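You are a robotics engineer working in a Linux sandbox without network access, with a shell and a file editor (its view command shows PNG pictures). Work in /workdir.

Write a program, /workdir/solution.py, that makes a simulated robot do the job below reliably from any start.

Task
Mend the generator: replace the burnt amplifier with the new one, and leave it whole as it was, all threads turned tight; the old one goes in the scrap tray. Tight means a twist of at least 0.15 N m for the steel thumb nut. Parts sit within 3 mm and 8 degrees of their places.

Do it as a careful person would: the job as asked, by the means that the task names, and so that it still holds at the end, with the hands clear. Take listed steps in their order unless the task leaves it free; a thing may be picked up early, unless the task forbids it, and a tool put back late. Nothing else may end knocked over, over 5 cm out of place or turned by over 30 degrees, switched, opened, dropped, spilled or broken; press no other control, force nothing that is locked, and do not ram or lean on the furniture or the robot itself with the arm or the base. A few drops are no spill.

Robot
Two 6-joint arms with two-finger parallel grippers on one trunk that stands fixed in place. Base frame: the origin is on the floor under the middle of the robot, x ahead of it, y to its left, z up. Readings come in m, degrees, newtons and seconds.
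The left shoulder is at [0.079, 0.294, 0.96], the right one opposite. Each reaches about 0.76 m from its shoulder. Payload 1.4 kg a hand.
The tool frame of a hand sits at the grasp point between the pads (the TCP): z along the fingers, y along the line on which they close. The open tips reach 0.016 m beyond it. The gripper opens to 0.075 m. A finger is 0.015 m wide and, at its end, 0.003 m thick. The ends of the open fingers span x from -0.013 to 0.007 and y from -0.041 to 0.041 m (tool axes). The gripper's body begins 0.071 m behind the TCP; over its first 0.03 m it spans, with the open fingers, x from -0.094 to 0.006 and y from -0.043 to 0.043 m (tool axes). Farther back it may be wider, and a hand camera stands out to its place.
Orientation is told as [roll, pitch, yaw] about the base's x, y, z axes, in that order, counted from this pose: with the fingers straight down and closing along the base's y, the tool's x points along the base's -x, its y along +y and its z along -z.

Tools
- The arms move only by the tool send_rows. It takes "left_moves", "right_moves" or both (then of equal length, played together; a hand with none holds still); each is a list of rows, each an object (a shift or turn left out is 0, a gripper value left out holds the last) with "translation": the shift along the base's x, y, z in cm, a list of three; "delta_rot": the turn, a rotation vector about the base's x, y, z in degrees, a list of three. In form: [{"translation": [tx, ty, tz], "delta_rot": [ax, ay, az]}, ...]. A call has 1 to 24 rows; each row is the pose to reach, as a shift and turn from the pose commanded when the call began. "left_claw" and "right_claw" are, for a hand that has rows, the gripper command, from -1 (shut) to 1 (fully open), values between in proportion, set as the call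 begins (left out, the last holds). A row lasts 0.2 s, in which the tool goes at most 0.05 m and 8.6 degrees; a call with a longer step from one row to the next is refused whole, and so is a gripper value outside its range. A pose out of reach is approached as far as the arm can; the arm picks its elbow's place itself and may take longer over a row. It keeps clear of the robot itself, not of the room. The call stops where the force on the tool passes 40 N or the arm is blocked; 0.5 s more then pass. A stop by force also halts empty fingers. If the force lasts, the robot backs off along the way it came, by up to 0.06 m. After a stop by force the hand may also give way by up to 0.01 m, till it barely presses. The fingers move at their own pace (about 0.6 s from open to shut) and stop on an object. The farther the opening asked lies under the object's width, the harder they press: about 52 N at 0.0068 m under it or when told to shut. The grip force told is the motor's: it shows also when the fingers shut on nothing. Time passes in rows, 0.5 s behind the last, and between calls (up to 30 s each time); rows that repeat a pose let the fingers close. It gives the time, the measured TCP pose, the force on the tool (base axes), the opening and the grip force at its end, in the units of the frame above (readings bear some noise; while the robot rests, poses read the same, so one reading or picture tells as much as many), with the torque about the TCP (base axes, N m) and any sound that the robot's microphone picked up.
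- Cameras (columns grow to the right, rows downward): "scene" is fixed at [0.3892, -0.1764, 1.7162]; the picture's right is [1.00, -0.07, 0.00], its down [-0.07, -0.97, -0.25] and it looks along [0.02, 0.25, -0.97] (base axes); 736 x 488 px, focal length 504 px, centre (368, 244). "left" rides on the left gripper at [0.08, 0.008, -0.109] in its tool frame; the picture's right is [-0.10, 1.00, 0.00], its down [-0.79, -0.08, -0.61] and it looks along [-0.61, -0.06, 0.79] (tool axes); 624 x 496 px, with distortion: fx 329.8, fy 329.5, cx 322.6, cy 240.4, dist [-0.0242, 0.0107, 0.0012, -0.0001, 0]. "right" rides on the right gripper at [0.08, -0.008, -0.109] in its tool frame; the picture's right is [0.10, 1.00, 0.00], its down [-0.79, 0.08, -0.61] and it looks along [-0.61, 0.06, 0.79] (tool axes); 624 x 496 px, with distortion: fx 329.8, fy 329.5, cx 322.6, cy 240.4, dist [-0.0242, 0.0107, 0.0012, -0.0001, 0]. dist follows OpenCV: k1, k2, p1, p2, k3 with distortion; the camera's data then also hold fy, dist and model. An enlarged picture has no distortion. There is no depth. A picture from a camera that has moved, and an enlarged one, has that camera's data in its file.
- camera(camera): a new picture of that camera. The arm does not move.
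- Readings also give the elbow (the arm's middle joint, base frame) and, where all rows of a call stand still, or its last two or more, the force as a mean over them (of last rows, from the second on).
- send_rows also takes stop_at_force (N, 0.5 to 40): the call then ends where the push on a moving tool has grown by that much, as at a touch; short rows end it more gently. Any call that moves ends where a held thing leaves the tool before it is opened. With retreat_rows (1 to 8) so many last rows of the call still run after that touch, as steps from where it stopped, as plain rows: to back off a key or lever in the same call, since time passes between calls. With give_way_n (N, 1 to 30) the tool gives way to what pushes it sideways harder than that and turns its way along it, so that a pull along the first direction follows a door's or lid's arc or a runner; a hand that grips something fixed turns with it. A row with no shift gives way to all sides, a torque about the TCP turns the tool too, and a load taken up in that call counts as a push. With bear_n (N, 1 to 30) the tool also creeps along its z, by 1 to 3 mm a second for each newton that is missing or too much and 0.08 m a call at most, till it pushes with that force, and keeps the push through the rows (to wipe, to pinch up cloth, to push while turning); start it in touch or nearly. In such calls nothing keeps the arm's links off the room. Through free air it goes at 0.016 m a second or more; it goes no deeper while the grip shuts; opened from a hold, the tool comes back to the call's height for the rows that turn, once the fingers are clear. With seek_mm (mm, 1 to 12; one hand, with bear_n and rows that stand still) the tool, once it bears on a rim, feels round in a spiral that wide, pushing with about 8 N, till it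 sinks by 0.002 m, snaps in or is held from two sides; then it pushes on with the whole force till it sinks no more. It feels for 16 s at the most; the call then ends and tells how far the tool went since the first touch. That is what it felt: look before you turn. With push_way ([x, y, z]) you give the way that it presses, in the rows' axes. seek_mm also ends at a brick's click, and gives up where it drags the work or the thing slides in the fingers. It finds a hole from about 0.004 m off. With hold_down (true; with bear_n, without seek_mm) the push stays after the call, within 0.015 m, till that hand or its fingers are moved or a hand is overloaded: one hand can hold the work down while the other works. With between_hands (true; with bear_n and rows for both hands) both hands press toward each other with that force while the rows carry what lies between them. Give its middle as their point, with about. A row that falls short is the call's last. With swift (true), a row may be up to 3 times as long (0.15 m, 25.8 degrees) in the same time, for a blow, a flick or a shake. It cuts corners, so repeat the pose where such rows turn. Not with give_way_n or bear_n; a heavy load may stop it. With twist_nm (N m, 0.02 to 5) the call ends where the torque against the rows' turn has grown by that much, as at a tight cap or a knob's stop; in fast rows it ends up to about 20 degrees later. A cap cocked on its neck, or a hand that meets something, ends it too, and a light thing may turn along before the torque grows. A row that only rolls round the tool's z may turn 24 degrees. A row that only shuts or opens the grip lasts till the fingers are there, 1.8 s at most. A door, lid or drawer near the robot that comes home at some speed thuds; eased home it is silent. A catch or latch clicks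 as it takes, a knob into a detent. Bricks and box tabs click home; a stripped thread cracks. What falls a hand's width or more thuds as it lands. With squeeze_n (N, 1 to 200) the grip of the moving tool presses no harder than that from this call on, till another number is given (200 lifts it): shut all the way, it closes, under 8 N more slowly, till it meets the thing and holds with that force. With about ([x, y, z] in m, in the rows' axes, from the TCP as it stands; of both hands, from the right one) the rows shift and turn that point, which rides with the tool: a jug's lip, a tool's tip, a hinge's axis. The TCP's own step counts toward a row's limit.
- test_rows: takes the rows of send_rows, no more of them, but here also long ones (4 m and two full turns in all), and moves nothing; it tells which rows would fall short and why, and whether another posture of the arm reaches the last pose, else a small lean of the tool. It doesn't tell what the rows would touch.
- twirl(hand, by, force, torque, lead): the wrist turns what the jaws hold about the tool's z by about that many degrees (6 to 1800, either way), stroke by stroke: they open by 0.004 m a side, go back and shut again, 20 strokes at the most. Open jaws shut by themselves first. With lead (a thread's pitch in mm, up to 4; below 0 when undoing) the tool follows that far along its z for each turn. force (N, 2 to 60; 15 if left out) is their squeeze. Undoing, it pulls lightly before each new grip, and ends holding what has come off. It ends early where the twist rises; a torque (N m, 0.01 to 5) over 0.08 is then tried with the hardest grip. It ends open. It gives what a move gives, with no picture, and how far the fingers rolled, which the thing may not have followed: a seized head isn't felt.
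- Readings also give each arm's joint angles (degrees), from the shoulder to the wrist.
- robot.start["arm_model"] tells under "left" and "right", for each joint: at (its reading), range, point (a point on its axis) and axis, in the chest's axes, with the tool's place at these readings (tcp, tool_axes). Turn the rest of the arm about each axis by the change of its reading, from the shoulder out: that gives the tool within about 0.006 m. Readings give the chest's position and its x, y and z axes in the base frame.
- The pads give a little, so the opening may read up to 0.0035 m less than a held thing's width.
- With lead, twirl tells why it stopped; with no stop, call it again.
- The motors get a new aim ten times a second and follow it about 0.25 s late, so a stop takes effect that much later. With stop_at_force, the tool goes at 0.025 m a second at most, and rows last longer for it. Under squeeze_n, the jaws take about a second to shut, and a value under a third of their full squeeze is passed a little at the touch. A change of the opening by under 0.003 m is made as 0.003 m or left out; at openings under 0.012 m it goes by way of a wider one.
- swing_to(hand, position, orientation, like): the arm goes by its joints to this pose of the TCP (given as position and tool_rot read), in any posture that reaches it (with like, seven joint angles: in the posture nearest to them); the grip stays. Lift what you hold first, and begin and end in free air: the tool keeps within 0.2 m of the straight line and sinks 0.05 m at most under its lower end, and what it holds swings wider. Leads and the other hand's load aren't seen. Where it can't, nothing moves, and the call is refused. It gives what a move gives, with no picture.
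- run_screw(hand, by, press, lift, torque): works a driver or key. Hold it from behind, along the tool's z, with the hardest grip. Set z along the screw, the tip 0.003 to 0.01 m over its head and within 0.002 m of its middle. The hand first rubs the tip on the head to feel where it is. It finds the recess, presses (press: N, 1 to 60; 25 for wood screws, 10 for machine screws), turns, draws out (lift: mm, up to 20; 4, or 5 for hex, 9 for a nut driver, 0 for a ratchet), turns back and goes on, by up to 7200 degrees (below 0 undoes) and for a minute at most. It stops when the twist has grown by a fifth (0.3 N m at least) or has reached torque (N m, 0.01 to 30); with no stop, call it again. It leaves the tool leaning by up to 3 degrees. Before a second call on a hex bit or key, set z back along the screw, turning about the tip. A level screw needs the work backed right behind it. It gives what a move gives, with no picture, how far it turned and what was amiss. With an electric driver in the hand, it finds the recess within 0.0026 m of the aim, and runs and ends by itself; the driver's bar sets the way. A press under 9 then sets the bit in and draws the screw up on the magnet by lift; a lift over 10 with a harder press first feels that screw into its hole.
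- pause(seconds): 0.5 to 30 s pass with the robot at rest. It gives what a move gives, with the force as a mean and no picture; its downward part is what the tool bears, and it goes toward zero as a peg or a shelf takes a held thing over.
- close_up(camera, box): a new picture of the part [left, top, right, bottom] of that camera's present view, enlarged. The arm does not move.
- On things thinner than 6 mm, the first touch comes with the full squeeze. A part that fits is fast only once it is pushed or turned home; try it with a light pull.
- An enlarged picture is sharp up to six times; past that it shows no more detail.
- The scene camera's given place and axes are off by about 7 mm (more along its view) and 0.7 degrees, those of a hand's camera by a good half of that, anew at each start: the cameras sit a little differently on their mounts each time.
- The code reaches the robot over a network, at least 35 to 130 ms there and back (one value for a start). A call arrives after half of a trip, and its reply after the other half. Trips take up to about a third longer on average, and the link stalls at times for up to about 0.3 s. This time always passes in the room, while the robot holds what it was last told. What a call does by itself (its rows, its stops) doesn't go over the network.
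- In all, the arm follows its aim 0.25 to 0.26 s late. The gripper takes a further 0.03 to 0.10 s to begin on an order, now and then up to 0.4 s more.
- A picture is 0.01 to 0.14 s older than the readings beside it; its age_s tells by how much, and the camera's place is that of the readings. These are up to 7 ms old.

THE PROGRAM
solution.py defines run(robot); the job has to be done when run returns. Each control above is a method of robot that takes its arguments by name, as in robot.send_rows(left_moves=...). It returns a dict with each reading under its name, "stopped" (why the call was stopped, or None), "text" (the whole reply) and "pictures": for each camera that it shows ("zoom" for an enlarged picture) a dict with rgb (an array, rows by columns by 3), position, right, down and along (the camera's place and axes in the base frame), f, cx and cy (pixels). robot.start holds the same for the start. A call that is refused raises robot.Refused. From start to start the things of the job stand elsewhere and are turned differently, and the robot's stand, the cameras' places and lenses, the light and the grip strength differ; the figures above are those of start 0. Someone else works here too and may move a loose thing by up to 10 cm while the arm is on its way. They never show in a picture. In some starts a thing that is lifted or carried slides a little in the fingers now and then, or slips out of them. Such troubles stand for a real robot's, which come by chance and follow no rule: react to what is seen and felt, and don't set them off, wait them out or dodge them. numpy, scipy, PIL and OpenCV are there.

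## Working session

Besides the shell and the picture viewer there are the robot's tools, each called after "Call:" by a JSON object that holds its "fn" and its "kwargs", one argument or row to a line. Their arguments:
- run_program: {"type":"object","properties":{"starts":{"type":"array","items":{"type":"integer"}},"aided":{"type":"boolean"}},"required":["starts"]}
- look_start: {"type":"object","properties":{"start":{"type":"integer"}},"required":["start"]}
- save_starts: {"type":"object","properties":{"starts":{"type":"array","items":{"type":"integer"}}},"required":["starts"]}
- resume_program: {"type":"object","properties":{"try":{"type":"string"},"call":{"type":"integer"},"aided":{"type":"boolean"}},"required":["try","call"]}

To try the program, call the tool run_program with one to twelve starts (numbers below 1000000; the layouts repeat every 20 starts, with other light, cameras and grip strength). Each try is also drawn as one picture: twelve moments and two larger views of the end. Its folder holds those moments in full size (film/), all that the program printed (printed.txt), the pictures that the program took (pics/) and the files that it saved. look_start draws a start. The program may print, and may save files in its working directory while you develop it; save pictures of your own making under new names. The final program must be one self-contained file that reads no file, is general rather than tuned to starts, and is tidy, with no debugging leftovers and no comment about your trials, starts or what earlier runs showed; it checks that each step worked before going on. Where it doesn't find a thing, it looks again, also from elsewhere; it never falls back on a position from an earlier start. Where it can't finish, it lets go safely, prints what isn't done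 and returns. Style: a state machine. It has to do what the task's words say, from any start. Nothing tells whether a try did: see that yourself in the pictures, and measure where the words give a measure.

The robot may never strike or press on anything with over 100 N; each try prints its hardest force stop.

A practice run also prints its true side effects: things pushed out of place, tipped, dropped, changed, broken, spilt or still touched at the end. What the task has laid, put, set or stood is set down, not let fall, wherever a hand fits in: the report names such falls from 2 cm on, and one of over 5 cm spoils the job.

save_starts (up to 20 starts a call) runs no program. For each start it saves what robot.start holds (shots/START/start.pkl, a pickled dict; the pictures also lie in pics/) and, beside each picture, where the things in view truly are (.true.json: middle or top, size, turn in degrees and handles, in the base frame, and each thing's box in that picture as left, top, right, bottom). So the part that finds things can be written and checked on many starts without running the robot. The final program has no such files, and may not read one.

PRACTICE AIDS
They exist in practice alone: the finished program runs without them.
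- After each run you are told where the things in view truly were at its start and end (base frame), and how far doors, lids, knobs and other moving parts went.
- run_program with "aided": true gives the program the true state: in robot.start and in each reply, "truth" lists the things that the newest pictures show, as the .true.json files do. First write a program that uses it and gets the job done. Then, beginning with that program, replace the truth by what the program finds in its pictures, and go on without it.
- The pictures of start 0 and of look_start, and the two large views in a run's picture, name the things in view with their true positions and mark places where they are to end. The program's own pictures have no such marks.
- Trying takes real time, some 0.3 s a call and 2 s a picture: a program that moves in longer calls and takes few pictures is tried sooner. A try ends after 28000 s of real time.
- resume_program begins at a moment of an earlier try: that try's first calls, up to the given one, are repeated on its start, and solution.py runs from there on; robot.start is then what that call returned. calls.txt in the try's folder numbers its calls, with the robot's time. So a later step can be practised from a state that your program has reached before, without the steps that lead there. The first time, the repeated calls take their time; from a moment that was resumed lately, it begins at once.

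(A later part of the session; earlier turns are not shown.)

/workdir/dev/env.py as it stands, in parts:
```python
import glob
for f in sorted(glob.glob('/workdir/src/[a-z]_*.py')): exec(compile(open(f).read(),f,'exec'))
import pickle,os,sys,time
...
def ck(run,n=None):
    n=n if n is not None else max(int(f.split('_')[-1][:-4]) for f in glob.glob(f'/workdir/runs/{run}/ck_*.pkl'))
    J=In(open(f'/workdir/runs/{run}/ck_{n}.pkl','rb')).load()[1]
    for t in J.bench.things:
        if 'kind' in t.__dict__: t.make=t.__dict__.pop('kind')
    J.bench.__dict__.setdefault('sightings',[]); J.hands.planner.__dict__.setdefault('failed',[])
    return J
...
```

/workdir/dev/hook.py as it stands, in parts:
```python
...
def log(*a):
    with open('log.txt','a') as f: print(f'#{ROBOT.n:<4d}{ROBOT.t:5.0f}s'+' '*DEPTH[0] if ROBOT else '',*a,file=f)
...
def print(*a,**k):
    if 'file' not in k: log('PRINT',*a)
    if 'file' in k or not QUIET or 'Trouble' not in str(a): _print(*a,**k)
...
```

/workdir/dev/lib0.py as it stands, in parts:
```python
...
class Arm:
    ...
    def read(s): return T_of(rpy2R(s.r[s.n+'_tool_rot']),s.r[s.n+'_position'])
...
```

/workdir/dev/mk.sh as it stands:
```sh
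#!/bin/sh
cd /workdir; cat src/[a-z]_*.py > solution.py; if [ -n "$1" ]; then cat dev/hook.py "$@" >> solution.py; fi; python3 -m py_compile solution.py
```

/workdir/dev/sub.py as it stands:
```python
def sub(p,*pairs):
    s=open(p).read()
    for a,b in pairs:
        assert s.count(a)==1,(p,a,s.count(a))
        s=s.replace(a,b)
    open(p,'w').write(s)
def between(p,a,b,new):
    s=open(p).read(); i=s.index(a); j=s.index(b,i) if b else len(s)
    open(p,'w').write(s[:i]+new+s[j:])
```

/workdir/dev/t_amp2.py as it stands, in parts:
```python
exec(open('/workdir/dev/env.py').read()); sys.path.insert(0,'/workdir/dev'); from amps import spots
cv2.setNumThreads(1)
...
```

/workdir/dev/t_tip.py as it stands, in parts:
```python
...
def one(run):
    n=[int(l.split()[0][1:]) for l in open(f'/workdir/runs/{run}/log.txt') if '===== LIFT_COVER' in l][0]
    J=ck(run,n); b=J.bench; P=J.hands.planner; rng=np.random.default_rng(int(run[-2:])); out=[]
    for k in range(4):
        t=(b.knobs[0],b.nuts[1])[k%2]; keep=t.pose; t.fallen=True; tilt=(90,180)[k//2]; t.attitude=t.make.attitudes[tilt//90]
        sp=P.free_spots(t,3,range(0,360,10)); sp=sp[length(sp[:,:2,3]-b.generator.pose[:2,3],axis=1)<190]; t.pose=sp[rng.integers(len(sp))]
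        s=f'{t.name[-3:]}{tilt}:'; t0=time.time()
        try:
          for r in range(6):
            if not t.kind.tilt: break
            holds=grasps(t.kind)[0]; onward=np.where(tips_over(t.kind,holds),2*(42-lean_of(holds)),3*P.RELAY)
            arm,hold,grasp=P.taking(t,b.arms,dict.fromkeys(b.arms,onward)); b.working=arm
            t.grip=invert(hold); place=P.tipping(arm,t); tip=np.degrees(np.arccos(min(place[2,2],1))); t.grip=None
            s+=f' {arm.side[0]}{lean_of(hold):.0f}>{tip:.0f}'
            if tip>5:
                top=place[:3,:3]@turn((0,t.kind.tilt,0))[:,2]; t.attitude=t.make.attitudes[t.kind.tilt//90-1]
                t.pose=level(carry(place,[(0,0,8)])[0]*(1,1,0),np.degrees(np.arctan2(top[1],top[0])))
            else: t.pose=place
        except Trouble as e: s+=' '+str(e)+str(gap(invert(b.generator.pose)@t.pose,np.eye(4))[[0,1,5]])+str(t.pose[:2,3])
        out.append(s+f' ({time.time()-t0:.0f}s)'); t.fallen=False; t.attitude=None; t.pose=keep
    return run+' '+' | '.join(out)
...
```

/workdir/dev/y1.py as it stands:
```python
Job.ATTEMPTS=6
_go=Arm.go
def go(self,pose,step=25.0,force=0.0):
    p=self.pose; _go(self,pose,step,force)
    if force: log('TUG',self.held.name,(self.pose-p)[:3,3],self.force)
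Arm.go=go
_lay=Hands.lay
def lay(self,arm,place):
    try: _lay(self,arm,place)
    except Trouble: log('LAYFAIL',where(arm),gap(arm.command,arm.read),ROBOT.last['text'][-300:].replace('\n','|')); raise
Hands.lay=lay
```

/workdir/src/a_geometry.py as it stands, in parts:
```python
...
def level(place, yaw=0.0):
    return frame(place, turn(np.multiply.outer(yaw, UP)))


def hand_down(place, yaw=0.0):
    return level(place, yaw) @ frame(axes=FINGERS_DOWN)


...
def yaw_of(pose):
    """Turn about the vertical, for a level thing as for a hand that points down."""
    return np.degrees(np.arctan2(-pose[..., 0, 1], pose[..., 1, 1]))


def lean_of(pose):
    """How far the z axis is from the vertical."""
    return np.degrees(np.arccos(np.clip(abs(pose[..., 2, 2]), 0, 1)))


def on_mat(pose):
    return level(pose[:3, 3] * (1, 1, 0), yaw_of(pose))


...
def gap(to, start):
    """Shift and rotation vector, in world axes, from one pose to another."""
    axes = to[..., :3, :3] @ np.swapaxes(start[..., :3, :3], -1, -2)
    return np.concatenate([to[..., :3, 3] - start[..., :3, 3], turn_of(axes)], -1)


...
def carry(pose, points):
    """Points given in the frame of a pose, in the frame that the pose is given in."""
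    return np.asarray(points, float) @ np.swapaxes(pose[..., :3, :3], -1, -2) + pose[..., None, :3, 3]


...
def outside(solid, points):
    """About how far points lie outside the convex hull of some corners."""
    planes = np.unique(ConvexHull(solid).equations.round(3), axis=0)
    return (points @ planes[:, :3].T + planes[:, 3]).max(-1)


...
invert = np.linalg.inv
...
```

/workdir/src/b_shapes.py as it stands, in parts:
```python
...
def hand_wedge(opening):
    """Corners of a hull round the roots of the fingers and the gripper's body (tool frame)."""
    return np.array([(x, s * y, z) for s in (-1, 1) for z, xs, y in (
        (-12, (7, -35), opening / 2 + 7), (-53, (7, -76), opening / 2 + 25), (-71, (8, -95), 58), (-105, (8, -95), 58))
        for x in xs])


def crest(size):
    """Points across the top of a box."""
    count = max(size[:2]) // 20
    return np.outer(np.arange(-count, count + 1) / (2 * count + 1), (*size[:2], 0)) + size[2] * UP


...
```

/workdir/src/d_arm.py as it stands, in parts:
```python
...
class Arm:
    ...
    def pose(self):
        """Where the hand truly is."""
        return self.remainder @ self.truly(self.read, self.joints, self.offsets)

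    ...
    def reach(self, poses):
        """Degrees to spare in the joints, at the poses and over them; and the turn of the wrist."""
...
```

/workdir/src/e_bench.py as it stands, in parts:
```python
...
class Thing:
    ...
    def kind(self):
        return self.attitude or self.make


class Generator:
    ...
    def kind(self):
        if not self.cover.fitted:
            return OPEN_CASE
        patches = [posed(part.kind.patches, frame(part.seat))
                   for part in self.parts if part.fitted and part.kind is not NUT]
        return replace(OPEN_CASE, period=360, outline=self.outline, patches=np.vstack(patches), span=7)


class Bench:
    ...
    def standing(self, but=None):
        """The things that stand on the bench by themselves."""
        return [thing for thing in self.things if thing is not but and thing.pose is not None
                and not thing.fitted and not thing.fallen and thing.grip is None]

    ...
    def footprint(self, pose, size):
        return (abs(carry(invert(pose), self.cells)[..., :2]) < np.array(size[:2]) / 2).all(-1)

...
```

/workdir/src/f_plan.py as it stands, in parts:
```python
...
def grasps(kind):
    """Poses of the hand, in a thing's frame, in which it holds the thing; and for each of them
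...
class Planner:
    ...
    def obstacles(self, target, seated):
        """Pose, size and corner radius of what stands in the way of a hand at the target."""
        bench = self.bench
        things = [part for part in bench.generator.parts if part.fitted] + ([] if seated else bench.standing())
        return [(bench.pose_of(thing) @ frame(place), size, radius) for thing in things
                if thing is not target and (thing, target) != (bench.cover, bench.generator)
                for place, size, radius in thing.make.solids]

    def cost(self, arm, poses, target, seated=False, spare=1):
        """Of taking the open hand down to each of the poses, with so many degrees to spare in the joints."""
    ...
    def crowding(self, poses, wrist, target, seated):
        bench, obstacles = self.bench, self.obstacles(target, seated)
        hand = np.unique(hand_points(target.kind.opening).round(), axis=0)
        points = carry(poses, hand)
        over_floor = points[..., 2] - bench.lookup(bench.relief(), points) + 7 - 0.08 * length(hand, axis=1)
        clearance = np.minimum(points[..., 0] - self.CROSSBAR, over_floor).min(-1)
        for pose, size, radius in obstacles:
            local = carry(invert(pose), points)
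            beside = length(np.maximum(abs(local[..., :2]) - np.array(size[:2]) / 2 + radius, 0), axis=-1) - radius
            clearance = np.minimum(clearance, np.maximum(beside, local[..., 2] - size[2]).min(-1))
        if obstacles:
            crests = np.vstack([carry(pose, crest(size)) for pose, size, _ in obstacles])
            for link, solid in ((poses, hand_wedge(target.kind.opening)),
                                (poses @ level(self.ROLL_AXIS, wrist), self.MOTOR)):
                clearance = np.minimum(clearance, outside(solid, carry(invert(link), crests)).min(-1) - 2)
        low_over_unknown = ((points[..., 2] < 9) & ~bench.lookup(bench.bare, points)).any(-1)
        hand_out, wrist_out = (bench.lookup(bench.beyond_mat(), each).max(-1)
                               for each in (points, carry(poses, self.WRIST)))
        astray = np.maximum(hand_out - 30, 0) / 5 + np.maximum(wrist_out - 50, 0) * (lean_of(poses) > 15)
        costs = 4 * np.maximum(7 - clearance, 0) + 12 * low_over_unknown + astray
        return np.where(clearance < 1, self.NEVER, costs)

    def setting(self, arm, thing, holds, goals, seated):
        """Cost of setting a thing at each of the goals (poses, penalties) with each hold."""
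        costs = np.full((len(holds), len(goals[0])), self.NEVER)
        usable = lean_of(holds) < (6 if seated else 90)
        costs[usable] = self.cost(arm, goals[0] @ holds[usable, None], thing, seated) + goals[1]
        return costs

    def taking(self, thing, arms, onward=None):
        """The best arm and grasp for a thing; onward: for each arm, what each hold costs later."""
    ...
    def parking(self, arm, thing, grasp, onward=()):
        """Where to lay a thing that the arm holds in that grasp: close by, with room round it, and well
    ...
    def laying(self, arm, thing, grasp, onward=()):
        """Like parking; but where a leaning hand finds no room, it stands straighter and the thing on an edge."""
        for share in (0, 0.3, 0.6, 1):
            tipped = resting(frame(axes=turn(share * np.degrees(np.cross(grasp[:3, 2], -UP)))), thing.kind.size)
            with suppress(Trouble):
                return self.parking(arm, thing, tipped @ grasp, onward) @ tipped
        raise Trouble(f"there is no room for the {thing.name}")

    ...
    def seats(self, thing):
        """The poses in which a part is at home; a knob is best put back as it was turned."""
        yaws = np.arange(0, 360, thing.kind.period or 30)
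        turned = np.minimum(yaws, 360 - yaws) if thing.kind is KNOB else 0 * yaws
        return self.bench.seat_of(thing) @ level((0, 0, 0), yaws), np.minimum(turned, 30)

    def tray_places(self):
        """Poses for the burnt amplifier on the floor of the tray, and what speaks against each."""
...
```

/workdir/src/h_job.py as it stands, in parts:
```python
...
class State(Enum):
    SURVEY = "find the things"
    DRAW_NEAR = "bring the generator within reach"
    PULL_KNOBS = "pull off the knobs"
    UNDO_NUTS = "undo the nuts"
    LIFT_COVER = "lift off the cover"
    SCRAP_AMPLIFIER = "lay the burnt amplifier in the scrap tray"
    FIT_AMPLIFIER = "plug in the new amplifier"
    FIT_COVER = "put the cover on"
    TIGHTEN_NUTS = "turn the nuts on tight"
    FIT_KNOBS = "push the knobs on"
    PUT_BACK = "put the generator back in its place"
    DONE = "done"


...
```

```bash
cd /workdir && sed -n 150,330p src/b_shapes.py; ls runs | tail -25; ls runs/057_start167 | head -50
```

```text
    sight = eye / length(eye)
    body = np.vstack([block(box, BROWN, eye) for box in AMPLIFIER_BOXES[:2]])
    blades = np.vstack([block(box, YELLOW, eye) for box in AMPLIFIER_BOXES[2:4]])
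    rows = [clear_of(AMPLIFIER_BOXES, body, eye), blades if sight[2] < 0 else clear_of(AMPLIFIER_BOXES, blades, eye)]
    if sight[2] > 0.3:
        rows.append(FIN_TOPS)
    if abs(sight[1]) > max(0.5, -sight[2]):
        rows.append(FIN_ENDS[int(sight[1] > 0)])
    return np.vstack(rows)


def tray_outline(eye):
    outer, inner = (rectangle(sides, 24, ANY, 4, corner=7) for sides in ((96, 86), (90, 80)))
    faces_eye = lambda rows: ((eye - rows[:, :3]) * rows[:, 3:6]).sum(1) > 0
    return np.vstack([rectangle((96, 86), 24, ORANGE, 4, corner=8, eye=eye, foot=0),
                      outer[faces_eye(outer)], inner[~faces_eye(inner)]])


def finger_outline(opening):
    rows = []
    for s in (-1, 1):
        tip, heel, blade, outer_tip, knuckle, root = np.array([
            [5.57, 0, 16], [-5.45, 0, 16], [-24.38, 0, -7.4], [6.23, 2.54, 16], [7.2, 6.86, -12.5],
            [7.2, 24.04, -53.4]]) * (1, s, 1) + (0, s * opening / 2, 0)
        for a, b, normal, count, margin in (
                (tip, heel, (0, -s, 0), 10, .1), (heel, blade, (0, -s, 0), 16, .06),
                (outer_tip, knuckle, (0, s, 0), 20, .08), (knuckle, root, (0, s, 0), 16, .13),
                (tip, outer_tip, UP, 4, .25)):
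            rows.append(line(a + margin * (b - a), b - margin * (b - a), normal, DARK, count))
    return np.vstack(rows)


def hand_solids(opening):
    """Corners of convex pieces that hold the two fingers and the gripper's body (tool frame)."""
    blade = np.array([[6, 0, 16], [6, 3, 16], [-6, 0, 16], [-6, 3, 16], [7, 7, -12], [7, 0, -12],
                      [-25, 0, -7], [-25, 6, -7]])
    root = np.array([[7, 7, -12], [7, 0, -12], [-25, 0, -7], [-25, 6, -7], [7, 25, -53], [7, 0, -70],
                     [7, 25, -70], [-50, 0, -43], [-50, 20, -43]])
    body = np.array([[x, y, z] for x in (-94, 8) for y in (-58, 58) for z in (-60, -95)])
    return [(piece + (0, opening / 2, 0)) * (1, s, 1) for piece in (blade, root) for s in (-1, 1)] + [body]


def hand_points(opening):
    """Points all over the fingers, the gripper's body and the camera (tool frame)."""
    camera = box_corners((44, 60, 44)) + (80, 0, -131)
    return np.array([a + share * (b - a) for solid in (*hand_solids(opening), camera)
                     for a, b in combinations(solid, 2) for share in (0, 1 / 3, 2 / 3, 1)])


def hand_wedge(opening):
    """Corners of a hull round the roots of the fingers and the gripper's body (tool frame)."""
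    return np.array([(x, s * y, z) for s in (-1, 1) for z, xs, y in (
        (-12, (7, -35), opening / 2 + 7), (-53, (7, -76), opening / 2 + 25), (-71, (8, -95), 58), (-105, (8, -95), 58))
        for x in xs])


def crest(size):
    """Points across the top of a box."""
    count = max(size[:2]) // 20
    return np.outer(np.arange(-count, count + 1) / (2 * count + 1), (*size[:2], 0)) + size[2] * UP


def post(place, width, height):
    return (*place[:2], 0), (width, width, height), width / 2


def walls(x, y, height):
    return [piece for s in (-1, 1) for piece in (((s * (x / 2 - 2), 0, 0), (4, y, height), 0),
                                                 ((0, s * (y / 2 - 2), 0), (x, 4, height), 0))]


@dataclass
class Kind:
    """How one kind of thing looks, is held and goes into its seat."""
    size: tuple
    period: float           # the turn after which it looks the same; 0 if it is round
    outline: Callable       # eye -> edges, for the exact pose
    patches: np.ndarray     # edges whose two sides are compared in the coarse search
    span: float             # the distance of these two sides from the edge
    solids: list            # place, size and corner radius of the pieces that a hand keeps clear of
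    reach: float = 3.0      # how far from a guess its edges are looked for
    rough: float = 0.25     # how far its true edges may lie from the outline
    aliases: tuple = ((0, 0, 0),)   # shifts and turns by which a coarse search may be misled
    likeness: float = 0.55      # the share of its edges that must match when it is searched for
    hold: tuple = (0, 0, 0)     # where the grasp point goes
    yaws: tuple = tuple(range(0, 360, 15))      # from which the fingers can shut on it
    width: float = 0.0          # between the fingers
    slack: float = 3.0          # by how much it may be narrower
    entry: float = 0.0          # the height over its seat at which it meets its studs or sockets
    play: float = 1.0           # how far aside it may be there and still slide in
    lead: float = 3.0           # how much deeper than that a light push takes it if it has found them
    rest: float = 0.0           # the height over its seat down to which it can be pushed
    push: float = 0.0           # N that take it there
    snaps: bool = False         # whether it is a push fit
    attitudes: tuple = ()       # the ways in which it may lie after a fall, each a kind of its own
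    tilt: float = 0.0           # of such a kind: how far it has toppled about its y axis
    slants: tuple = ()          # by how much it may lean on something besides
    crosswise: object = None    # the same again, but taken by its other two sides

    @property
    def opening(self):
        return self.width + 18

    def fills(self, opening):
        return -self.slack < opening - self.width < 3

    def postures(self):
        """The poses in which it may rest on a floor at the origin."""
        slants = [0 * UP] + [slant * turn(way * UP)[0] for slant, way in product(self.slants, range(0, 360, 45))]
        poses = frame(axes=turn(slants))[:, None] @ level((0, 0, 0), np.arange(0, self.period or 1, 12))
        return resting(poses.reshape(-1, 4, 4), self.size)

    def sketch(self, eye):
        """Edges that tell roughly how it lies, and the distance at which their two sides are compared."""
        return (self.patches, self.span) if self.size[0] > 50 else (self.outline(eye), 0.65 * self.reach)


def toppled(kind, place, tilt, spin=0, **changes):
    """A kind that has been spun about its z axis, tilted about y, and has its old origin at that place."""
    pose = frame(place, turn((0, tilt, 0)) @ turn(spin * UP))
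    return replace(kind, tilt=tilt, outline=partial(outline_at, pose, kind.outline), **changes)


def round_attitudes(kind, outline, body, colour, underside):
    """A round part upright, on its side and upside down; body: the two ends of its widest piece."""
    kind = replace(kind, outline=outline, reach=2, rough=0.5, slants=(20, 40, 60))
    radius, height, waist = kind.width / 2, kind.size[2], np.mean(body)
    side = toppled(kind, (-waist, 0, radius), 90, period=360, size=(2 * waist, *kind.size[:2]), slants=(),
                   yaws=(0, 90, 180, 270), slack=kind.width - np.ptp(body) + 3, span=3,
                   patches=rectangle((np.ptp(body) + 2, kind.width), radius, colour, 4))
    return kind, side, toppled(kind, (0, 0, height), 180, patches=underside)


def amplifier_attitudes(kind):
    """An amplifier upright, on its long side and upside down. It is set up by the ends of its board."""
    kind = replace(kind, outline=whole_amplifier_outline, reach=3, rough=0.5, aliases=((0, 0, 0),), likeness=0.42,
                   slants=(25, 50), patches=rectangle((36, 24), 12, BROWN, 6), span=7)
    by_ends = replace(kind, width=40, slack=14, hold=(0, 0, 23))
    side = toppled(by_ends, (-8.3, 0, 13), 90, 90, period=360, size=(21, 40, 26),
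                   patches=rectangle((16, 34), 13, BROWN, 6))
    inverted = toppled(by_ends, (0, 0, 21), 180, yaws=(90, 270))
    return (replace(kind, crosswise=replace(by_ends, yaws=(90, 270), hold=(0, 0, 20))), side,
            replace(inverted, crosswise=replace(inverted, yaws=(0, 180), width=26, slack=5, tilt=0)))


AMPLIFIER_ENDS = np.vstack(
    [line((20 * s, -10, 9), (20 * s, 10, 9), (s, 0, 0), RED, 4) for s in (-1, 1)]
    + [line((14 * s, 13 * t, 9), (19 * s, 13 * t, 9), (0, t, 0), RED, 2) for s in (-1, 1) for t in (-1, 1)]
    + [line((12.5 * s, 6 * t, 9), (12.5 * s, 12 * t, 9), (-s, 0, 0), RED, 1) for s in (-1, 1) for t in (-1, 1)])
COVER_PATCHES = np.vstack([rectangle((150, 104), 3, TEAL, 14, corner=8), ring((*BOSS, 17), 21, np.negative(TEAL), 16)])
NUT_PATCHES = np.vstack([ring((0, 0, 14), 12.3, ANY, 16), ring((0, 0, 14), 2.8, DARK, 6)])
NUT_UNDERSIDE = np.vstack([ring((0, 0, 7), 13, ANY, 14), ring((0, 0, 14), 2.8, DARK, 8)])
CASE_PATCHES = np.vstack([rectangle(sides, 36, DARK, 12) for sides in ((144, 98), (139, 93))])
TRAY_PATCHES = np.vstack([rectangle((96, 86), z, ORANGE, 16, corner=8) for z in (0, 24)])
CASE_SOLIDS = [*walls(150, 104, 36), *(post(seat, 8, 53) for seat in KNOB_SEATS + NUT_SEATS),
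               *(post(seat, 16, 22) for seat in KNOB_SEATS), *(((x, 16, 0), (6, 22, 17), 0) for x in (-13, 13))]

KNOB = Kind((22, 22, 16.3), 0, knob_outline, ring((0, 0, 16.3), 8.1, YELLOW, 12), 3, [post((0, 0), 22, 16.3)],
            hold=(0, 0, 19), width=20.5, entry=11, push=16, snaps=True)
NUT = Kind((25, 25, 14), 0, nut_outline, NUT_PATCHES, 2, [post((0, 0), 25, 14)], rough=0.5,
           hold=(0, 0, 19), width=23.8, entry=12, rest=THREAD_LENGTH, push=3)
COVER = Kind((150, 104, 17), 360, cover_outline, COVER_PATCHES, 7, [post(BOSS, 48, 14)], reach=6,
             hold=(*BOSS, 22), width=46.8, entry=15, play=1.5, push=3)
NEW_AMPLIFIER = Kind((40, 26, 21), 180, amplifier_outline, AMPLIFIER_ENDS, 3, [((0, 0, 0), (40, 26, 21), 0)],
                     reach=1.5, aliases=tuple((x, 0, 0) for x in (0, -2, 2, -4, 4)),
                     hold=(0, 0, 26.5), yaws=(0, 180), width=23.5,
                     entry=6.4, play=0.8, lead=0.6, push=17, snaps=True)
BURNT_AMPLIFIER = replace(NEW_AMPLIFIER, outline=partial(amplifier_outline, board=DARK),
                          patches=rectangle((42, 28), 10, DARK, 6), span=5)
OPEN_CASE = Kind((150, 104, 57), 180, case_outline, CASE_PATCHES, 4, CASE_SOLIDS, reach=8,
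                 hold=(*BOSS, 58), width=46.8)
TRAY = Kind((96, 86, 24), 180, tray_outline, TRAY_PATCHES, 6, walls(96, 86, 24),
            reach=8, rough=1, aliases=tuple(product((0, -9, 9), (0, -9, 9), (0, 90))), likeness=0.8)
KNOB.attitudes = round_attitudes(KNOB, whole_knob_outline, (0, 15), DARK, ring((0, 0, 9), 11.25, DARK, 16))
NUT.attitudes = round_attitudes(NUT, whole_nut_outline, (4, 14), ANY, NUT_UNDERSIDE)
COVER.attitudes = (replace(COVER, outline=whole_cover_outline, slants=(12, 24, 36)),)
NEW_AMPLIFIER.attitudes = BURNT_AMPLIFIER.attitudes = amplifier_attitudes(NEW_AMPLIFIER)

055_start141
055_start142
055_start143
055_start144
055_start145
056_start146
056_start147
056_start148
056_start149
056_start150
056_start151
056_start152
056_start153
056_start154
056_start155
056_start156
056_start157
057_start160
057_start161
057_start162
057_start163
057_start164
057_start165
057_start166
057_start167
calls.txt
ck_0.pkl
ck_123.pkl
ck_173.pkl
ck_202.pkl
ck_206.pkl
ck_258.pkl
ck_28.pkl
ck_292.pkl
ck_308.pkl
ck_322.pkl
ck_374.pkl
ck_388.pkl
ck_39.pkl
ck_433.pkl
ck_460.pkl
ck_524.pkl
ck_538.pkl
ck_551.pkl
ck_69.pkl
film
film.png
log.txt
pics
printed.txt
seen
solution.py
```

```bash
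cd /workdir && cat > dev/t1.py <<'EOF'
import sys,glob,re
which=sys.argv[1]
src=open('/workdir/dev/env.py').read().replace('/workdir/src/',f'/workdir/{which}/')
exec(src)
out={}
t0=time.process_time()
for run in sorted(glob.glob('runs/056_*')+glob.glob('runs/055_*'))[::2]:
    run=run[5:]
    marks=re.findall(r'#(\d+) .*===== (.*)',open(f'runs/{run}/log.txt').read())
    for n,tag in marks:
        try: J=ck(run,int(n))
        except Exception as e: continue
        b,p=J.bench,J.hands.planner
        def d(T): T=invert(b.generator.pose)@T; return f'{T[:3,3].round()} y{yaw_of(T):.0f} l{lean_of(T):.0f}'
        def fetch(thing,goals,seated):
            holds=grasps(thing.kind)[0]
            onward={arm:p.setting(arm,thing,holds,goals,seated).min(1) for arm in b.arms}
            m=min(c.min() for c in onward.values())
            arm,h,g=p.taking(thing,b.arms,{a:np.minimum(c,m+p.RELAY) for a,c in onward.items()})
            return f'{arm.side} y{yaw_of(g):.0f} l{lean_of(g):.0f} m{m:.0f}'
        try:
            if tag=='PULL_KNOBS':
                r=[]
                for k in b.knobs:
                    arm,h,g=p.taking(k,b.arms); r.append(f'{arm.side} y{yaw_of(g):.0f} '+d(p.parking(arm,k,h)))
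            elif tag=='LIFT_COVER':
                arm,h,g=p.taking(b.cover,b.arms); r=f'{arm.side} y{yaw_of(g):.0f} '+d(p.parking(arm,b.cover,h))
            elif tag=='SCRAP_AMPLIFIER' and b.burnt.fitted: r=fetch(b.burnt,p.tray_places(),False)
            elif tag=='FIT_AMPLIFIER': r=fetch(b.new,p.seats(b.new),True)
            elif tag=='FIT_COVER': r=fetch(b.cover,p.seats(b.cover),True)
            elif tag=='TIGHTEN_NUTS': r=fetch(b.nuts[0],p.seats(b.nuts[0]),True)
            elif tag=='FIT_KNOBS': r=fetch(b.knobs[0],p.seats(b.knobs[0]),True)
            else: continue
        except Trouble as e: r=str(e)
        print(run,n,tag,r,flush=True)
print('cpu',time.process_time()-t0)
EOF
(OMP_NUM_THREADS=1 timeout 560 python3 dev/t1.py src > view/new.txt 2>&1 &) ; OMP_NUM_THREADS=1 timeout 560 python3 dev/t1.py old/src_057 > view/old.txt 2>&1; sleep 20; wc -l view/old.txt view/new.txt; diff view/old.txt view/new.txt
```

```text
  53 view/old.txt
  53 view/new.txt
 106 total
1c1
< 055_start123 55 PULL_KNOBS ['left y30 [-123.    8.    0.] y-30 l0', 'left y-15 [-123.    8.    0.] y30 l0']
---
> 055_start123 55 PULL_KNOBS ['left y30 [-123.    8.    0.] y60 l0', 'left y-15 [-123.    8.    0.] y90 l0']
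8c8
< 055_start136 44 PULL_KNOBS ['left y30 [53. 90.  0.] y-0 l0', 'left y-15 [ 41. 101.   0.] y30 l0']
---
> 055_start136 44 PULL_KNOBS ['left y30 [ 41. 101.   0.] y-0 l0', 'left y-15 [ 41. 101.   0.] y30 l0']
14c14
< 055_start136 458 FIT_KNOBS left y30 l0 m1
---
> 055_start136 458 FIT_KNOBS left y60 l0 m1
20c20
< 055_start138 282 TIGHTEN_NUTS left y-15 l0 m0
---
> 055_start138 282 TIGHTEN_NUTS left y-75 l0 m0
22c22
< 055_start140 41 PULL_KNOBS ['left y30 [-121.   -0.    0.] y-30 l0', 'left y-15 [-132.  -12.    0.] y30 l0']
---
> 055_start140 41 PULL_KNOBS ['left y30 [-133.   11.    0.] y30 l0', 'left y-15 [-122.   23.    0.] y90 l0']
35c35
< 055_start142 290 TIGHTEN_NUTS left y-15 l0 m0
---
> 055_start142 290 TIGHTEN_NUTS left y-0 l0 m0
37c37
< 055_start144 44 PULL_KNOBS ['left y30 [-125.   -4.    0.] y30 l0', 'left y-15 [-125.   -4.    0.] y30 l0']
---
> 055_start144 44 PULL_KNOBS ['left y30 [-125.   42.    0.] y30 l0', 'left y-15 [-125.   19.    0.] y90 l0']
44c44
< 056_start146 43 PULL_KNOBS ['left y30 [-123.    6.    0.] y-30 l0', 'left y-15 [-123.    6.    0.] y30 l0']
---
> 056_start146 43 PULL_KNOBS ['left y30 [-123.    6.    0.] y60 l0', 'left y-15 [-123.    6.    0.] y90 l0']
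50c50
<   File "/workdir/old/src_057/f_plan.py", line 80, in taking
---
>   File "/workdir/src/f_plan.py", line 89, in taking
```

```bash
cd /workdir && tail -12 view/new.txt; cat > dev/t2.py <<'EOF'
exec(open('/workdir/dev/env.py').read())
J=ck('055_start144',44); b,p=J.bench,J.hands.planner
k=b.knobs[0]; arm,h,g=p.taking(k,b.arms)
for xy,yaw in (((-125,-4),30),((-125,42),30)):
    T=b.generator.pose@level((*xy,0),yaw)@h
    room,w=arm.reach(T[None]); w=w*np.sign(arm.axes[5,2])
    print(p.cost(arm,T[None],k),w,room)
    crests=np.vstack([carry(pose,crest(size)) for pose,size,_ in p.obstacles(k,False)])
    for link,solid in ((T,hand_wedge(k.kind.opening)),(T@level(p.ROLL_AXIS,w[0]),p.MOTOR)):
        L=carry(invert(link),crests); o=outside(solid,L); print(o.min(),L[o.argmin()],carry(invert(b.generator.pose),crests[o.argmin()][None]))
EOF
python3 dev/t2.py
```

```text
055_start144 302 TIGHTEN_NUTS left y15 l0 m0
055_start144 464 FIT_KNOBS left y30 l0 m0
056_start146 43 PULL_KNOBS ['left y30 [-123.    6.    0.] y60 l0', 'left y-15 [-123.    6.    0.] y90 l0']
056_start146 182 LIFT_COVER left y15 [-27. 125.   0.] y-0 l0
Traceback (most recent call last):
  File "/workdir/dev/t1.py", line 27, in <module>
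    arm,h,g=p.taking(b.cover,b.arms); r=f'{arm.side} y{yaw_of(g):.0f} '+d(p.parking(arm,b.cover,h))
            ~~~~~~~~^^^^^^^^^^^^^^^^
  File "/workdir/src/f_plan.py", line 89, in taking
    poses = self.bench.pose_of(thing) @ approaches[usable]
            ~~~~~~~~~~~~~~~~~~~~~~~~~~^~~~~~~~~~~~~~~~~~~~
ValueError: matmul: Input operand 0 does not have enough dimensions (has 0, gufunc core with signature (n?,k),(k,m?)->(n?,m?) requires 1)
[1000.] [20.6] [28.8]
0.7906450030665617 [-49.8 -39.  -34. ] [[-66.3  19.7  53. ]]
96.00000000000001 [-19.1 -34.4 -34. ] [[-66.3  19.7  53. ]]
[0.6] [14.7] [36.8]
13.251934672234693 [-31.5 -44.  -17. ] [[-71.2  47.3  36. ]]
96.00000000000001 [ 17.2 -68.6 -34. ] [[-66.3  19.7  53. ]]
```

```bash
cd /workdir && sed -i 's/        except Trouble as e: r=str(e)/        except Trouble as e: r="TROUBLE "+str(e)\n        except Exception as e: continue/; s/sorted(glob.glob(.runs\/056_\*.)+glob.glob(.runs\/055_\*.))\[::2\]/sorted(glob.glob("runs\/056_*")+glob.glob("runs\/047_*"))/' dev/t1.py && grep -n sorted dev/t1.py && (OMP_NUM_THREADS=1 timeout 560 python3 dev/t1.py src > view/new.txt 2>&1 &) ; OMP_NUM_THREADS=1 timeout 560 python3 dev/t1.py old/src_057 > view/old.txt 2>&1; sleep 25; wc -l view/old.txt view/new.txt; diff view/old.txt view/new.txt | grep -v 'KNOBS\|NUTS' | grep '^[<>]'; grep TROUBLE view/new.txt; grep 'KNOBS\|NUTS' view/new.txt | grep -v 'l0 m[0-9]$' | grep -v "l0'\]"
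```

```text
7:for run in sorted(glob.glob("runs/056_*")+glob.glob("runs/047_*")):
  178 view/old.txt
  178 view/new.txt
  356 total
< 047_start119 236 FIT_AMPLIFIER left y-0 l0 m1
> 047_start119 236 FIT_AMPLIFIER left y-0 l7 m1
< 047_start121 214 FIT_AMPLIFIER left y-0 l0 m1
> 047_start121 214 FIT_AMPLIFIER left y-0 l7 m1
< cpu 177.09070296
> cpu 178.441292342
```

```bash
cd /workdir && cat > dev/t2.py <<'EOF'
exec(open('/workdir/dev/env.py').read())
for run,n in (('047_start119',236),('047_start121',214)):
    J=ck(run,n); b,p=J.bench,J.hands.planner
    k=b.new; arm=b.arms[0]
    print(gap(invert(b.generator.pose)@k.pose,np.eye(4)), [ (t.name,gap(invert(b.generator.pose)@t.pose,np.eye(4))[:2]) for t in b.standing()])
    for yaw in (0,180):
        T=k.pose@hand_down(k.kind.hold,yaw)
        room,w=arm.reach(T[None]); w=w*np.sign(arm.axes[5,2])
        print(p.cost(arm,T[None],k),w,room)
        crests=np.vstack([carry(pose,crest(size)) for pose,size,_ in p.obstacles(k,False)])
        for link,solid in ((T,hand_wedge(k.kind.opening)),(T@level(p.ROLL_AXIS,w[0]),p.MOTOR)):
            L=carry(invert(link),crests); o=outside(solid,L); print(o.min(),L[o.argmin()],carry(invert(b.generator.pose),crests[o.argmin()][None]))
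EOF
python3 dev/t2.py
```

```text
[-49.3 -89.9  -0.1   0.    0.   15.2] [('generator', array([0., 0.])), ('cover', array([ 22.8, 122.8])), ('pitch knob', array([-118.2,   -8.9])), ('volume knob', array([119.8, -19.2])), ('left nut', array([-164.2,   36.3])), ('right nut', array([-85.1,  93.8])), ('burnt amplifier', array([296.5,  44.7])), ('new amplifier', array([-49.3, -89.9])), ('scrap tray', array([302.3,  54.1]))]
[19.6] [13.6] [34.8]
4.229141145368301 [-38.6  30.3  -9.6] [[-20.  -50.5  36. ]]
103.36700382637675 [ 21.8  51.  -26.6] [[-30. -28.  53.]]
[1000.] [-162.1] [-90.]
9.697094301416747 [  9.5 -37.4  -9.6] [[-50.  -51.3  36. ]]
103.36700382637676 [-58.3  76.3 -26.6] [[-30. -28.  53.]]
[-116.9   51.8   -0.1    0.     0.    29.9] [('generator', array([0., 0.])), ('cover', array([-216.2,   84. ])), ('pitch knob', array([-124. ,  -27.8])), ('volume knob', array([22.8, 96.1])), ('left nut', array([-45.2,  97.2])), ('right nut', array([ 79.1, 110.6])), ('burnt amplifier', array([164.4,  72.8])), ('new amplifier', array([-116.9,   51.8])), ('scrap tray', array([168. ,  72.8]))]
[22.7] [-2.1] [34.1]
3.3456636161662185 [-37.3 -26.7  -9.6] [[-71.2  47.3  36. ]]
103.3890829043092 [  12.6 -112.1  -26.6] [[-30. -28.  53.]]
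[1000.] [176.7] [-63.7]
20.334402124668625 [27.3 42.7 -9.6] [[-71.9  28.4  36. ]]
103.38908290430922 [ -72.9 -116.8  -26.6] [[-30. -28.  53.]]
```

```bash
cd /workdir && python3 - <<'EOF'
exec(open('dev/sub.py').read())
sub('src/f_plan.py',
('''        if obstacles:
            crests = np.vstack([carry(pose, crest(size)) for pose, size, _ in obstacles])
            for link, solid in ((poses, hand_wedge(target.kind.opening)),
                                (poses @ level(self.ROLL_AXIS, wrist), self.MOTOR)):
                clearance = np.minimum(clearance, outside(solid, carry(invert(link), crests)).min(-1) - 2)
''','''        leaning = lean_of(poses) > 15
        if obstacles:
            crests = np.vstack([carry(pose, crest(size)) for pose, size, _ in obstacles])
            for link, solid in ((poses, hand_wedge(target.kind.opening)),
                                (poses @ level(self.ROLL_AXIS, wrist), self.MOTOR)):
                under = outside(solid, carry(invert(link[leaning]), crests)).min(-1) - 2
                clearance[leaning] = np.minimum(clearance[leaning], under)
'''),
("np.maximum(wrist_out - 50, 0) * (lean_of(poses) > 15)","np.maximum(wrist_out - 50, 0) * leaning"))
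EOF
grep -n "=====\|PRINT\|LAYFAIL\|DROP" runs/057_start167/log.txt | tail -22; grep -n "=====\|PRINT\|LAYFAIL\|DROP" runs/057_start161/log.txt | tail -22
```

```text
207:#322   730s ===== SCRAP_AMPLIFIER
248:#374   846s ===== FIT_AMPLIFIER
259:#388   872s   DROP new amplifier G[ 49  23 103]y81l1
260:#388   872s PRINT Trouble in 'plug in the new amplifier': injected.
261:#388   872s ===== FIT_AMPLIFIER
301:#433  1144s PRINT Trouble in 'plug in the new amplifier': something is in the way of the new amplifier.
302:#433  1144s ===== FIT_AMPLIFIER
323:#460  1209s ===== fit_part new amplifier
345:#524  1307s ===== FIT_COVER
357:#538  1333s   DROP cover G[-66  18 106]y105l5
358:#538  1333s PRINT Trouble in 'put the cover on': injected.
359:#538  1333s ===== FIT_COVER
373:#551  1359s PRINT Trouble in 'put the cover on': something is in the way of the cover.
374:#551  1359s ===== FIT_COVER
375:#551  1359s PRINT Trouble in 'put the cover on': there is no room for the cover.
376:#551  1359s ===== FIT_COVER
377:#551  1359s PRINT Trouble in 'put the cover on': there is no room for the cover.
378:#551  1359s ===== FIT_COVER
379:#551  1359s PRINT Trouble in 'put the cover on': there is no room for the cover.
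380:#551  1359s ===== FIT_COVER
381:#551  1359s PRINT Trouble in 'put the cover on': there is no room for the cover.
382:#551  1359s PRINT halted in FIT_COVER
47:#70    122s PRINT Trouble in 'pull off the knobs': injected.
48:#70    122s ===== PULL_KNOBS
66:#89    154s ===== UNDO_NUTS
74:#142   291s ===== unscrew right nut
81:#198   438s DROP right nut G[ 73   2 109]y132l8
82:#198   438s PRINT Trouble in 'undo the nuts': injected.
83:#198   438s ===== UNDO_NUTS
101:#220   489s ===== LIFT_COVER
110:#237   532s ===== SCRAP_AMPLIFIER
120:#251   558s  DROP burnt amplifier G[ 66  37 109]y0l2
121:#251   558s PRINT Trouble in 'lay the burnt amplifier in the scrap tray': injected.
122:#251   558s ===== SCRAP_AMPLIFIER
136:#266   595s PRINT Trouble in 'lay the burnt amplifier in the scrap tray': something is in the way of the burnt amplifier.
137:#266   595s ===== SCRAP_AMPLIFIER
138:#266   595s PRINT Trouble in 'lay the burnt amplifier in the scrap tray': there is no room for the burnt amplifier.
139:#266   595s ===== SCRAP_AMPLIFIER
140:#266   595s PRINT Trouble in 'lay the burnt amplifier in the scrap tray': there is no room for the burnt amplifier.
141:#266   595s ===== SCRAP_AMPLIFIER
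142:#266   595s PRINT Trouble in 'lay the burnt amplifier in the scrap tray': there is no room for the burnt amplifier.
143:#266   595s ===== SCRAP_AMPLIFIER
144:#266   595s PRINT Trouble in 'lay the burnt amplifier in the scrap tray': there is no room for the burnt amplifier.
145:#266   595s PRINT halted in SCRAP_AMPLIFIER
```

```bash
cd /workdir && sed -n 359,373p runs/057_start167/log.txt | cut -c1-200; sed -n 122,136p runs/057_start161/log.txt | cut -c1-200; cat > dev/t2.py <<'EOF'
exec(open('/workdir/dev/env.py').read())
for run,n in (('057_start167',551),('057_start161',266)):
    J=ck(run,n); b,p=J.bench,J.hands.planner
    arm=[a for a in b.arms if a.held][0]; t=arm.held
    def d(T): T=invert(b.generator.pose)@T; return f'{T[:3,3].round()} y{yaw_of(T):.0f} l{lean_of(T):.0f}'
    print(run,'now',d(arm.pose),'cost here',p.cost(arm,(on_mat(arm.pose@t.grip)@invert(t.grip))[None],t))
    b.bare|=b.footprint(on_mat(arm.pose@t.grip),np.add(t.kind.size,4))
    t0=time.process_time()
    try:
        P=p.laying(arm,t,invert(t.grip)); print('thing',d(P),'hand',d(P@invert(t.grip)),time.process_time()-t0)
    except Trouble as e: print(e)
EOF
python3 dev/t2.py
```

```text
#538  1333s ===== FIT_COVER
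#539  1335s free cover fallen True fitted False G[-51  19   0]y90l0
#539  1335s rescue cover
#539  1335s  seek cover
#542  1338s   recognise: 0 c=0.88 m=0.97 s=0.77 G[-95.1  24.2  28. ] l32
#542  1338s   SPOT cover 160 True 0 [-95.1  24.2  28. ] l32 TRUTH [([-91, 24, 35], 89, 32)]
#542  1338s  taking: left yaw-90 lean35
#542  1338s  take cover
#542  1338s   taking: left yaw-90 lean35
#542  1338s   taking: left yaw-90 lean35
#544  1345s   measure: cover True m=0.93 s=0.82 G[-96.7  24.4  28.1 -24.8 -24.9  86.7] d[-1.   1.2  0.1]
#546  1350s   shut_on: hand[-111.4   24.9   45.2] y-1 l3 F[-0.8  0.4  0. ] Mz0.02 op46.6
#548  1353s  lay L G[-145   59    0]y90l0
#550  1355s   regard: True m=1.00 s=0.60 grip[-16.   -0.1  16.3] tilt[33.   0.2] moved[-0.3  0.2  0.1 -0.2  0.1  0. ]
#551  1359s PRINT Trouble in 'put the cover on': something is in the way of the cover.
#251   558s ===== SCRAP_AMPLIFIER
#252   559s free burnt amplifier fallen True fitted False G[66 38  0]y0l0
#252   559s rescue burnt amplifier
#252   559s  seek burnt amplifier
#256   561s   recognise: 180 c=0.86 m=0.87 s=1.00 G[44.1 24.2 21.8] l43
#256   561s   SPOT burnt amplifier 160 True 180 [44.1 24.2 21.8] l43 TRUTH [([35, 13, 30], 190, 137)]
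#256   561s  take burnt amplifier
#256   561s   taking: left yaw-175 lean42
#256   561s   taking: left yaw-175 lean42
#258   576s   measure: burnt amplifier True m=0.58 s=1.00 G[  44.5   23.3   19.7   56.8   15.6 -157. ] d[-0.4 -0.9 -2.1]
#261   583s   shut_on: hand[37.4 20.4 46.6] y15 l2 F[-2.3  0.6  0.5] Mz-0.04 op24.8
#263   589s  lay L G[-235   50    0]y150l0
#265   591s   regard: True m=0.81 s=0.76 grip[-8.8  0.5 24.7] tilt[40.4 -1.1] moved[ 0.5 -0.1  1.5 -2.5 -1.8  0.8]
#266   595s   !! the left forearm leant on something, up to 7 N
#266   595s PRINT Trouble in 'lay the burnt amplifier in the scrap tray': something is in the way of the burnt amplifier.
057_start167 now [-142.   62.   51.] y-0 l34 cost here [1000.]
thing [-134.   93.    9.] y-90 l10 hand [-126.   93.   31.] y180 l25 0.7067841699999999
057_start161 now [-222.   46.   38.] y-31 l45 cost here [1000.]
thing [-247.  106.    4.] y-180 l12 hand [-241.  106.   30.] y-1 l33 1.2654860800000003
```

```bash
cd /workdir && (cat dev/y1.py; echo "RESUME='057_start167/ck_538.pkl'; STOP_AT='TIGHTEN_NUTS'") > dev/r1.py && dev/mk.sh dev/r1.py
```

```text
(no output)
```

Call:
{"fn": "resume_program", "kwargs": {
  "try": "057_start167",
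  "call": 538,
  "aided": true
}}

```text
start 167: the program ran to its end; ended at 1420 s after 44 calls; force stops 0; side effects: none; picture: runs/058_start167/film.png
truly, at the start (base frame, m): generator cover middle [0.371, 0.194, 0.79], turned -45.0 degrees; amplifier middle [0.523, 0.108, 0.756], turned 36.0 degrees; steel thumb nut middle [0.35, 0.255, 0.792], turned -45.0 degrees; steel thumb nut middle [0.432, 0.173, 0.792], turned -45.0 degrees; ribbed knob middle [0.33, 0.196, 0.794], turned -45.0 degrees; ribbed knob middle [0.373, 0.153, 0.794], turned -45.0 degrees; scrap tray top [0.58, 0.042, 0.75], turned 135.0 degrees; generator case middle [0.371, 0.194, 0.771], turned -45.0 degrees; repair work board middle [0.385, 0.209, 0.747], turned -45.0 degrees; generator leaflet middle [0.617, 0.428, 0.873], turned -48.0 degrees; scrap tray middle [0.58, 0.042, 0.758], turned -45.0 degrees; folded club t-shirt middle [0.196, 0.673, 0.771], turned -44.0 degrees; folded club t-shirt middle [0.199, 0.682, 0.75], turned -46.0 degrees
truly, at the end (base frame, m): generator cover middle [0.371, 0.195, 0.79], turned -45.0 degrees; steel thumb nut middle [0.295, 0.479, 0.753], turned 48.0 degrees; steel thumb nut middle [0.24, 0.389, 0.753], turned -101.0 degrees; ribbed knob middle [0.447, 0.098, 0.754], turned -23.0 degrees; ribbed knob middle [0.42, 0.28, 0.754], turned -72.0 degrees; burnt amplifier middle [0.566, 0.054, 0.76], turned -17.0 degrees; scrap tray top [0.58, 0.044, 0.75], turned 133.0 degrees; generator case middle [0.371, 0.195, 0.771], turned -45.0 degrees; repair work board middle [0.385, 0.209, 0.747], turned -45.0 degrees; scrap tray middle [0.58, 0.044, 0.758], turned -47.0 degrees; generator leaflet middle [0.617,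 0.428, 0.873], turned -48.0 degrees
```

```bash
cd /workdir && cut -c1-170 runs/058_start167/log.txt | head -40; (cat dev/y1.py; echo "RESUME='057_start161/ck_251.pkl'; STOP_AT='FIT_AMPLIFIER'") > dev/r1.py && dev/mk.sh dev/r1.py
```

```text
#538     0s ===== FIT_COVER
#539  1335s free cover fallen True fitted False G[-51  19   0]y90l0
#539  1335s rescue cover
#539  1335s  seek cover
#542  1338s   recognise: 0 c=0.88 m=0.98 s=0.77 G[-95.3  24.5  28.2] l32
#542  1338s   SPOT cover 160 True 0 [-95.3  24.5  28.2] l32 TRUTH [([-91, 24, 35], 89, 32)]
#542  1338s  taking: left yaw-90 lean35
#542  1338s  take cover
#542  1338s   taking: left yaw-90 lean35
#542  1338s   taking: left yaw-90 lean35
#544  1345s   measure: cover True m=0.92 s=0.82 G[-96.5  24.7  28.2 -24.9 -24.8  86.7] d[-0.7  1.  -0. ]
#546  1351s   shut_on: hand[-111.8   25.3   45.7] y-1 l3 F[ 0.2 -0.1  0.1] Mz0.01 op46.6
#549  1358s  lay L G[-128   76    0]y-120l0
#551  1360s   regard: True m=1.00 s=0.60 grip[-15.8  -0.1  16.6] tilt[32.8 -0.1] moved[ 0.2 -0.5  0.2 -0.1  0.   0.1]
#554  1366s  seek cover
#557  1370s   recognise: 0 c=1.00 m=1.00 s=1.00 G[-129.    78.8    1.2] l0
#557  1370s   SPOT cover 160 True 0 [-129.    78.8    1.2] l0 TRUTH [([-119, 80, 8], -120, 0)]
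#557  1370s RESCUED cover
#557  1370s ===== fit_part cover
#557  1370s fit_part cover
#557  1370s  insert cover
#557  1370s   taking: left yaw90 lean0
#559  1377s   take cover .
#559  1377s    taking: left yaw90 lean0
#559  1377s    inspect L cover
#562  1380s     measure: cover True m=1.00 s=0.91 G[-129.5   79.7    0.2    0.1   -0.1 -120. ] d[-2.2 -3.4  0.2]
#562  1380s    taking: left yaw90 lean0
#565  1386s    measure: cover True m=1.00 s=0.89 G[-128.9   79.8   -0.4    0.1   -0.1 -120. ] d[ 0.6 -0.3 -0.6]
#567  1391s    measure: cover True m=1.00 s=0.84 G[-129.1   79.4   -0.3    0.    -0.  -120.1] d[-0.4 -0.1  0. ]
#568  1392s    shut_on: hand[-118.4   73.6   21.6] y-30 l0 F[-1.3  0.  -0.9] Mz0.02 op46.6
#571  1400s   regard: True m=0.89 s=0.84 grip[12.1 -0.4 21.8] tilt[ 0.  -0.3] moved[ 0.2 -0.4 -0.2  0.2  0.2  0. ]
#578  1418s   push_home: True [-0.7 -0.9  0.6]
#582  1420s  offset_of: cover [ 0.1 -0.   0.   0.   0.1  0. ] m=1.00 s=0.87 true [([0, 0, 44], 0, 0)]
#582  1420s ===== TIGHTEN_NUTS
```

Call:
{"fn": "resume_program", "kwargs": {
  "try": "057_start161",
  "call": 251,
  "aided": true
}}

```text
start 161: the program ran to its end; ended at 773 s after 91 calls; force stops 0; side effects: none; picture: runs/059_start161/film.png
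truly, at the start (base frame, m): generator cover middle [0.371, 0.124, 0.79], turned -45.0 degrees; amplifier middle [0.327, 0.243, 0.756], turned -16.0 degrees; steel thumb nut middle [0.35, 0.185, 0.792], turned -45.0 degrees; steel thumb nut middle [0.432, 0.103, 0.792], turned -45.0 degrees; ribbed knob middle [0.33, 0.125, 0.794], turned -45.0 degrees; ribbed knob middle [0.373, 0.083, 0.794], turned -45.0 degrees; scrap tray top [0.54, 0.059, 0.75], turned -150.0 degrees; generator case middle [0.371, 0.124, 0.771], turned -45.0 degrees; repair work board middle [0.385, 0.138, 0.747], turned -45.0 degrees; generator leaflet middle [0.53, 0.404, 0.873], turned -40.0 degrees; scrap tray middle [0.54, 0.059, 0.758], turned 30.0 degrees
truly, at the end (base frame, m): generator cover middle [0.457, 0.201, 0.754], turned -45.0 degrees; amplifier middle [0.327, 0.243, 0.756], turned -16.0 degrees; steel thumb nut middle [0.305, 0.308, 0.753], turned 85.0 degrees; steel thumb nut middle [0.416, -0.008, 0.753], turned -39.0 degrees; ribbed knob middle [0.268, 0.198, 0.754], turned -57.0 degrees; ribbed knob middle [0.255, 0.26, 0.754], turned 21.0 degrees; burnt amplifier middle [0.535, 0.063, 0.76], turned -30.0 degrees; scrap tray top [0.54, 0.059, 0.75], turned -150.0 degrees; scrap tray middle [0.54, 0.059, 0.758], turned 30.0 degrees; generator case middle [0.372, 0.13, 0.772], turned -38.0 degrees; repair work board middle [0.385, 0.138, 0.747], turned -45.0 degrees; generator leaflet middle [0.572, 0.461, 0.873], turned -53.0 degrees; shirt basket middle [0.884, -0.05, 0.772], turned -45.0 degrees; orange club t-shirt middle [0.898, -0.05, 0.779], its own corners (two of the hem, then the upper outer ends) [[0.944, -0.062, 0.745], [0.89, -0.06, 0.745], [0.839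, 0.048, 0.745], [0.899, -0.005, 0.745]], the middle of its top edge [0.896, -0.021, 0.811], 16% lying open
Trouble in 'lay the burnt amplifier in the scrap tray': the left arm stopped: stopped in row 20 (left hand): the arm was blocked; the commanded pose is now the measured one.
```

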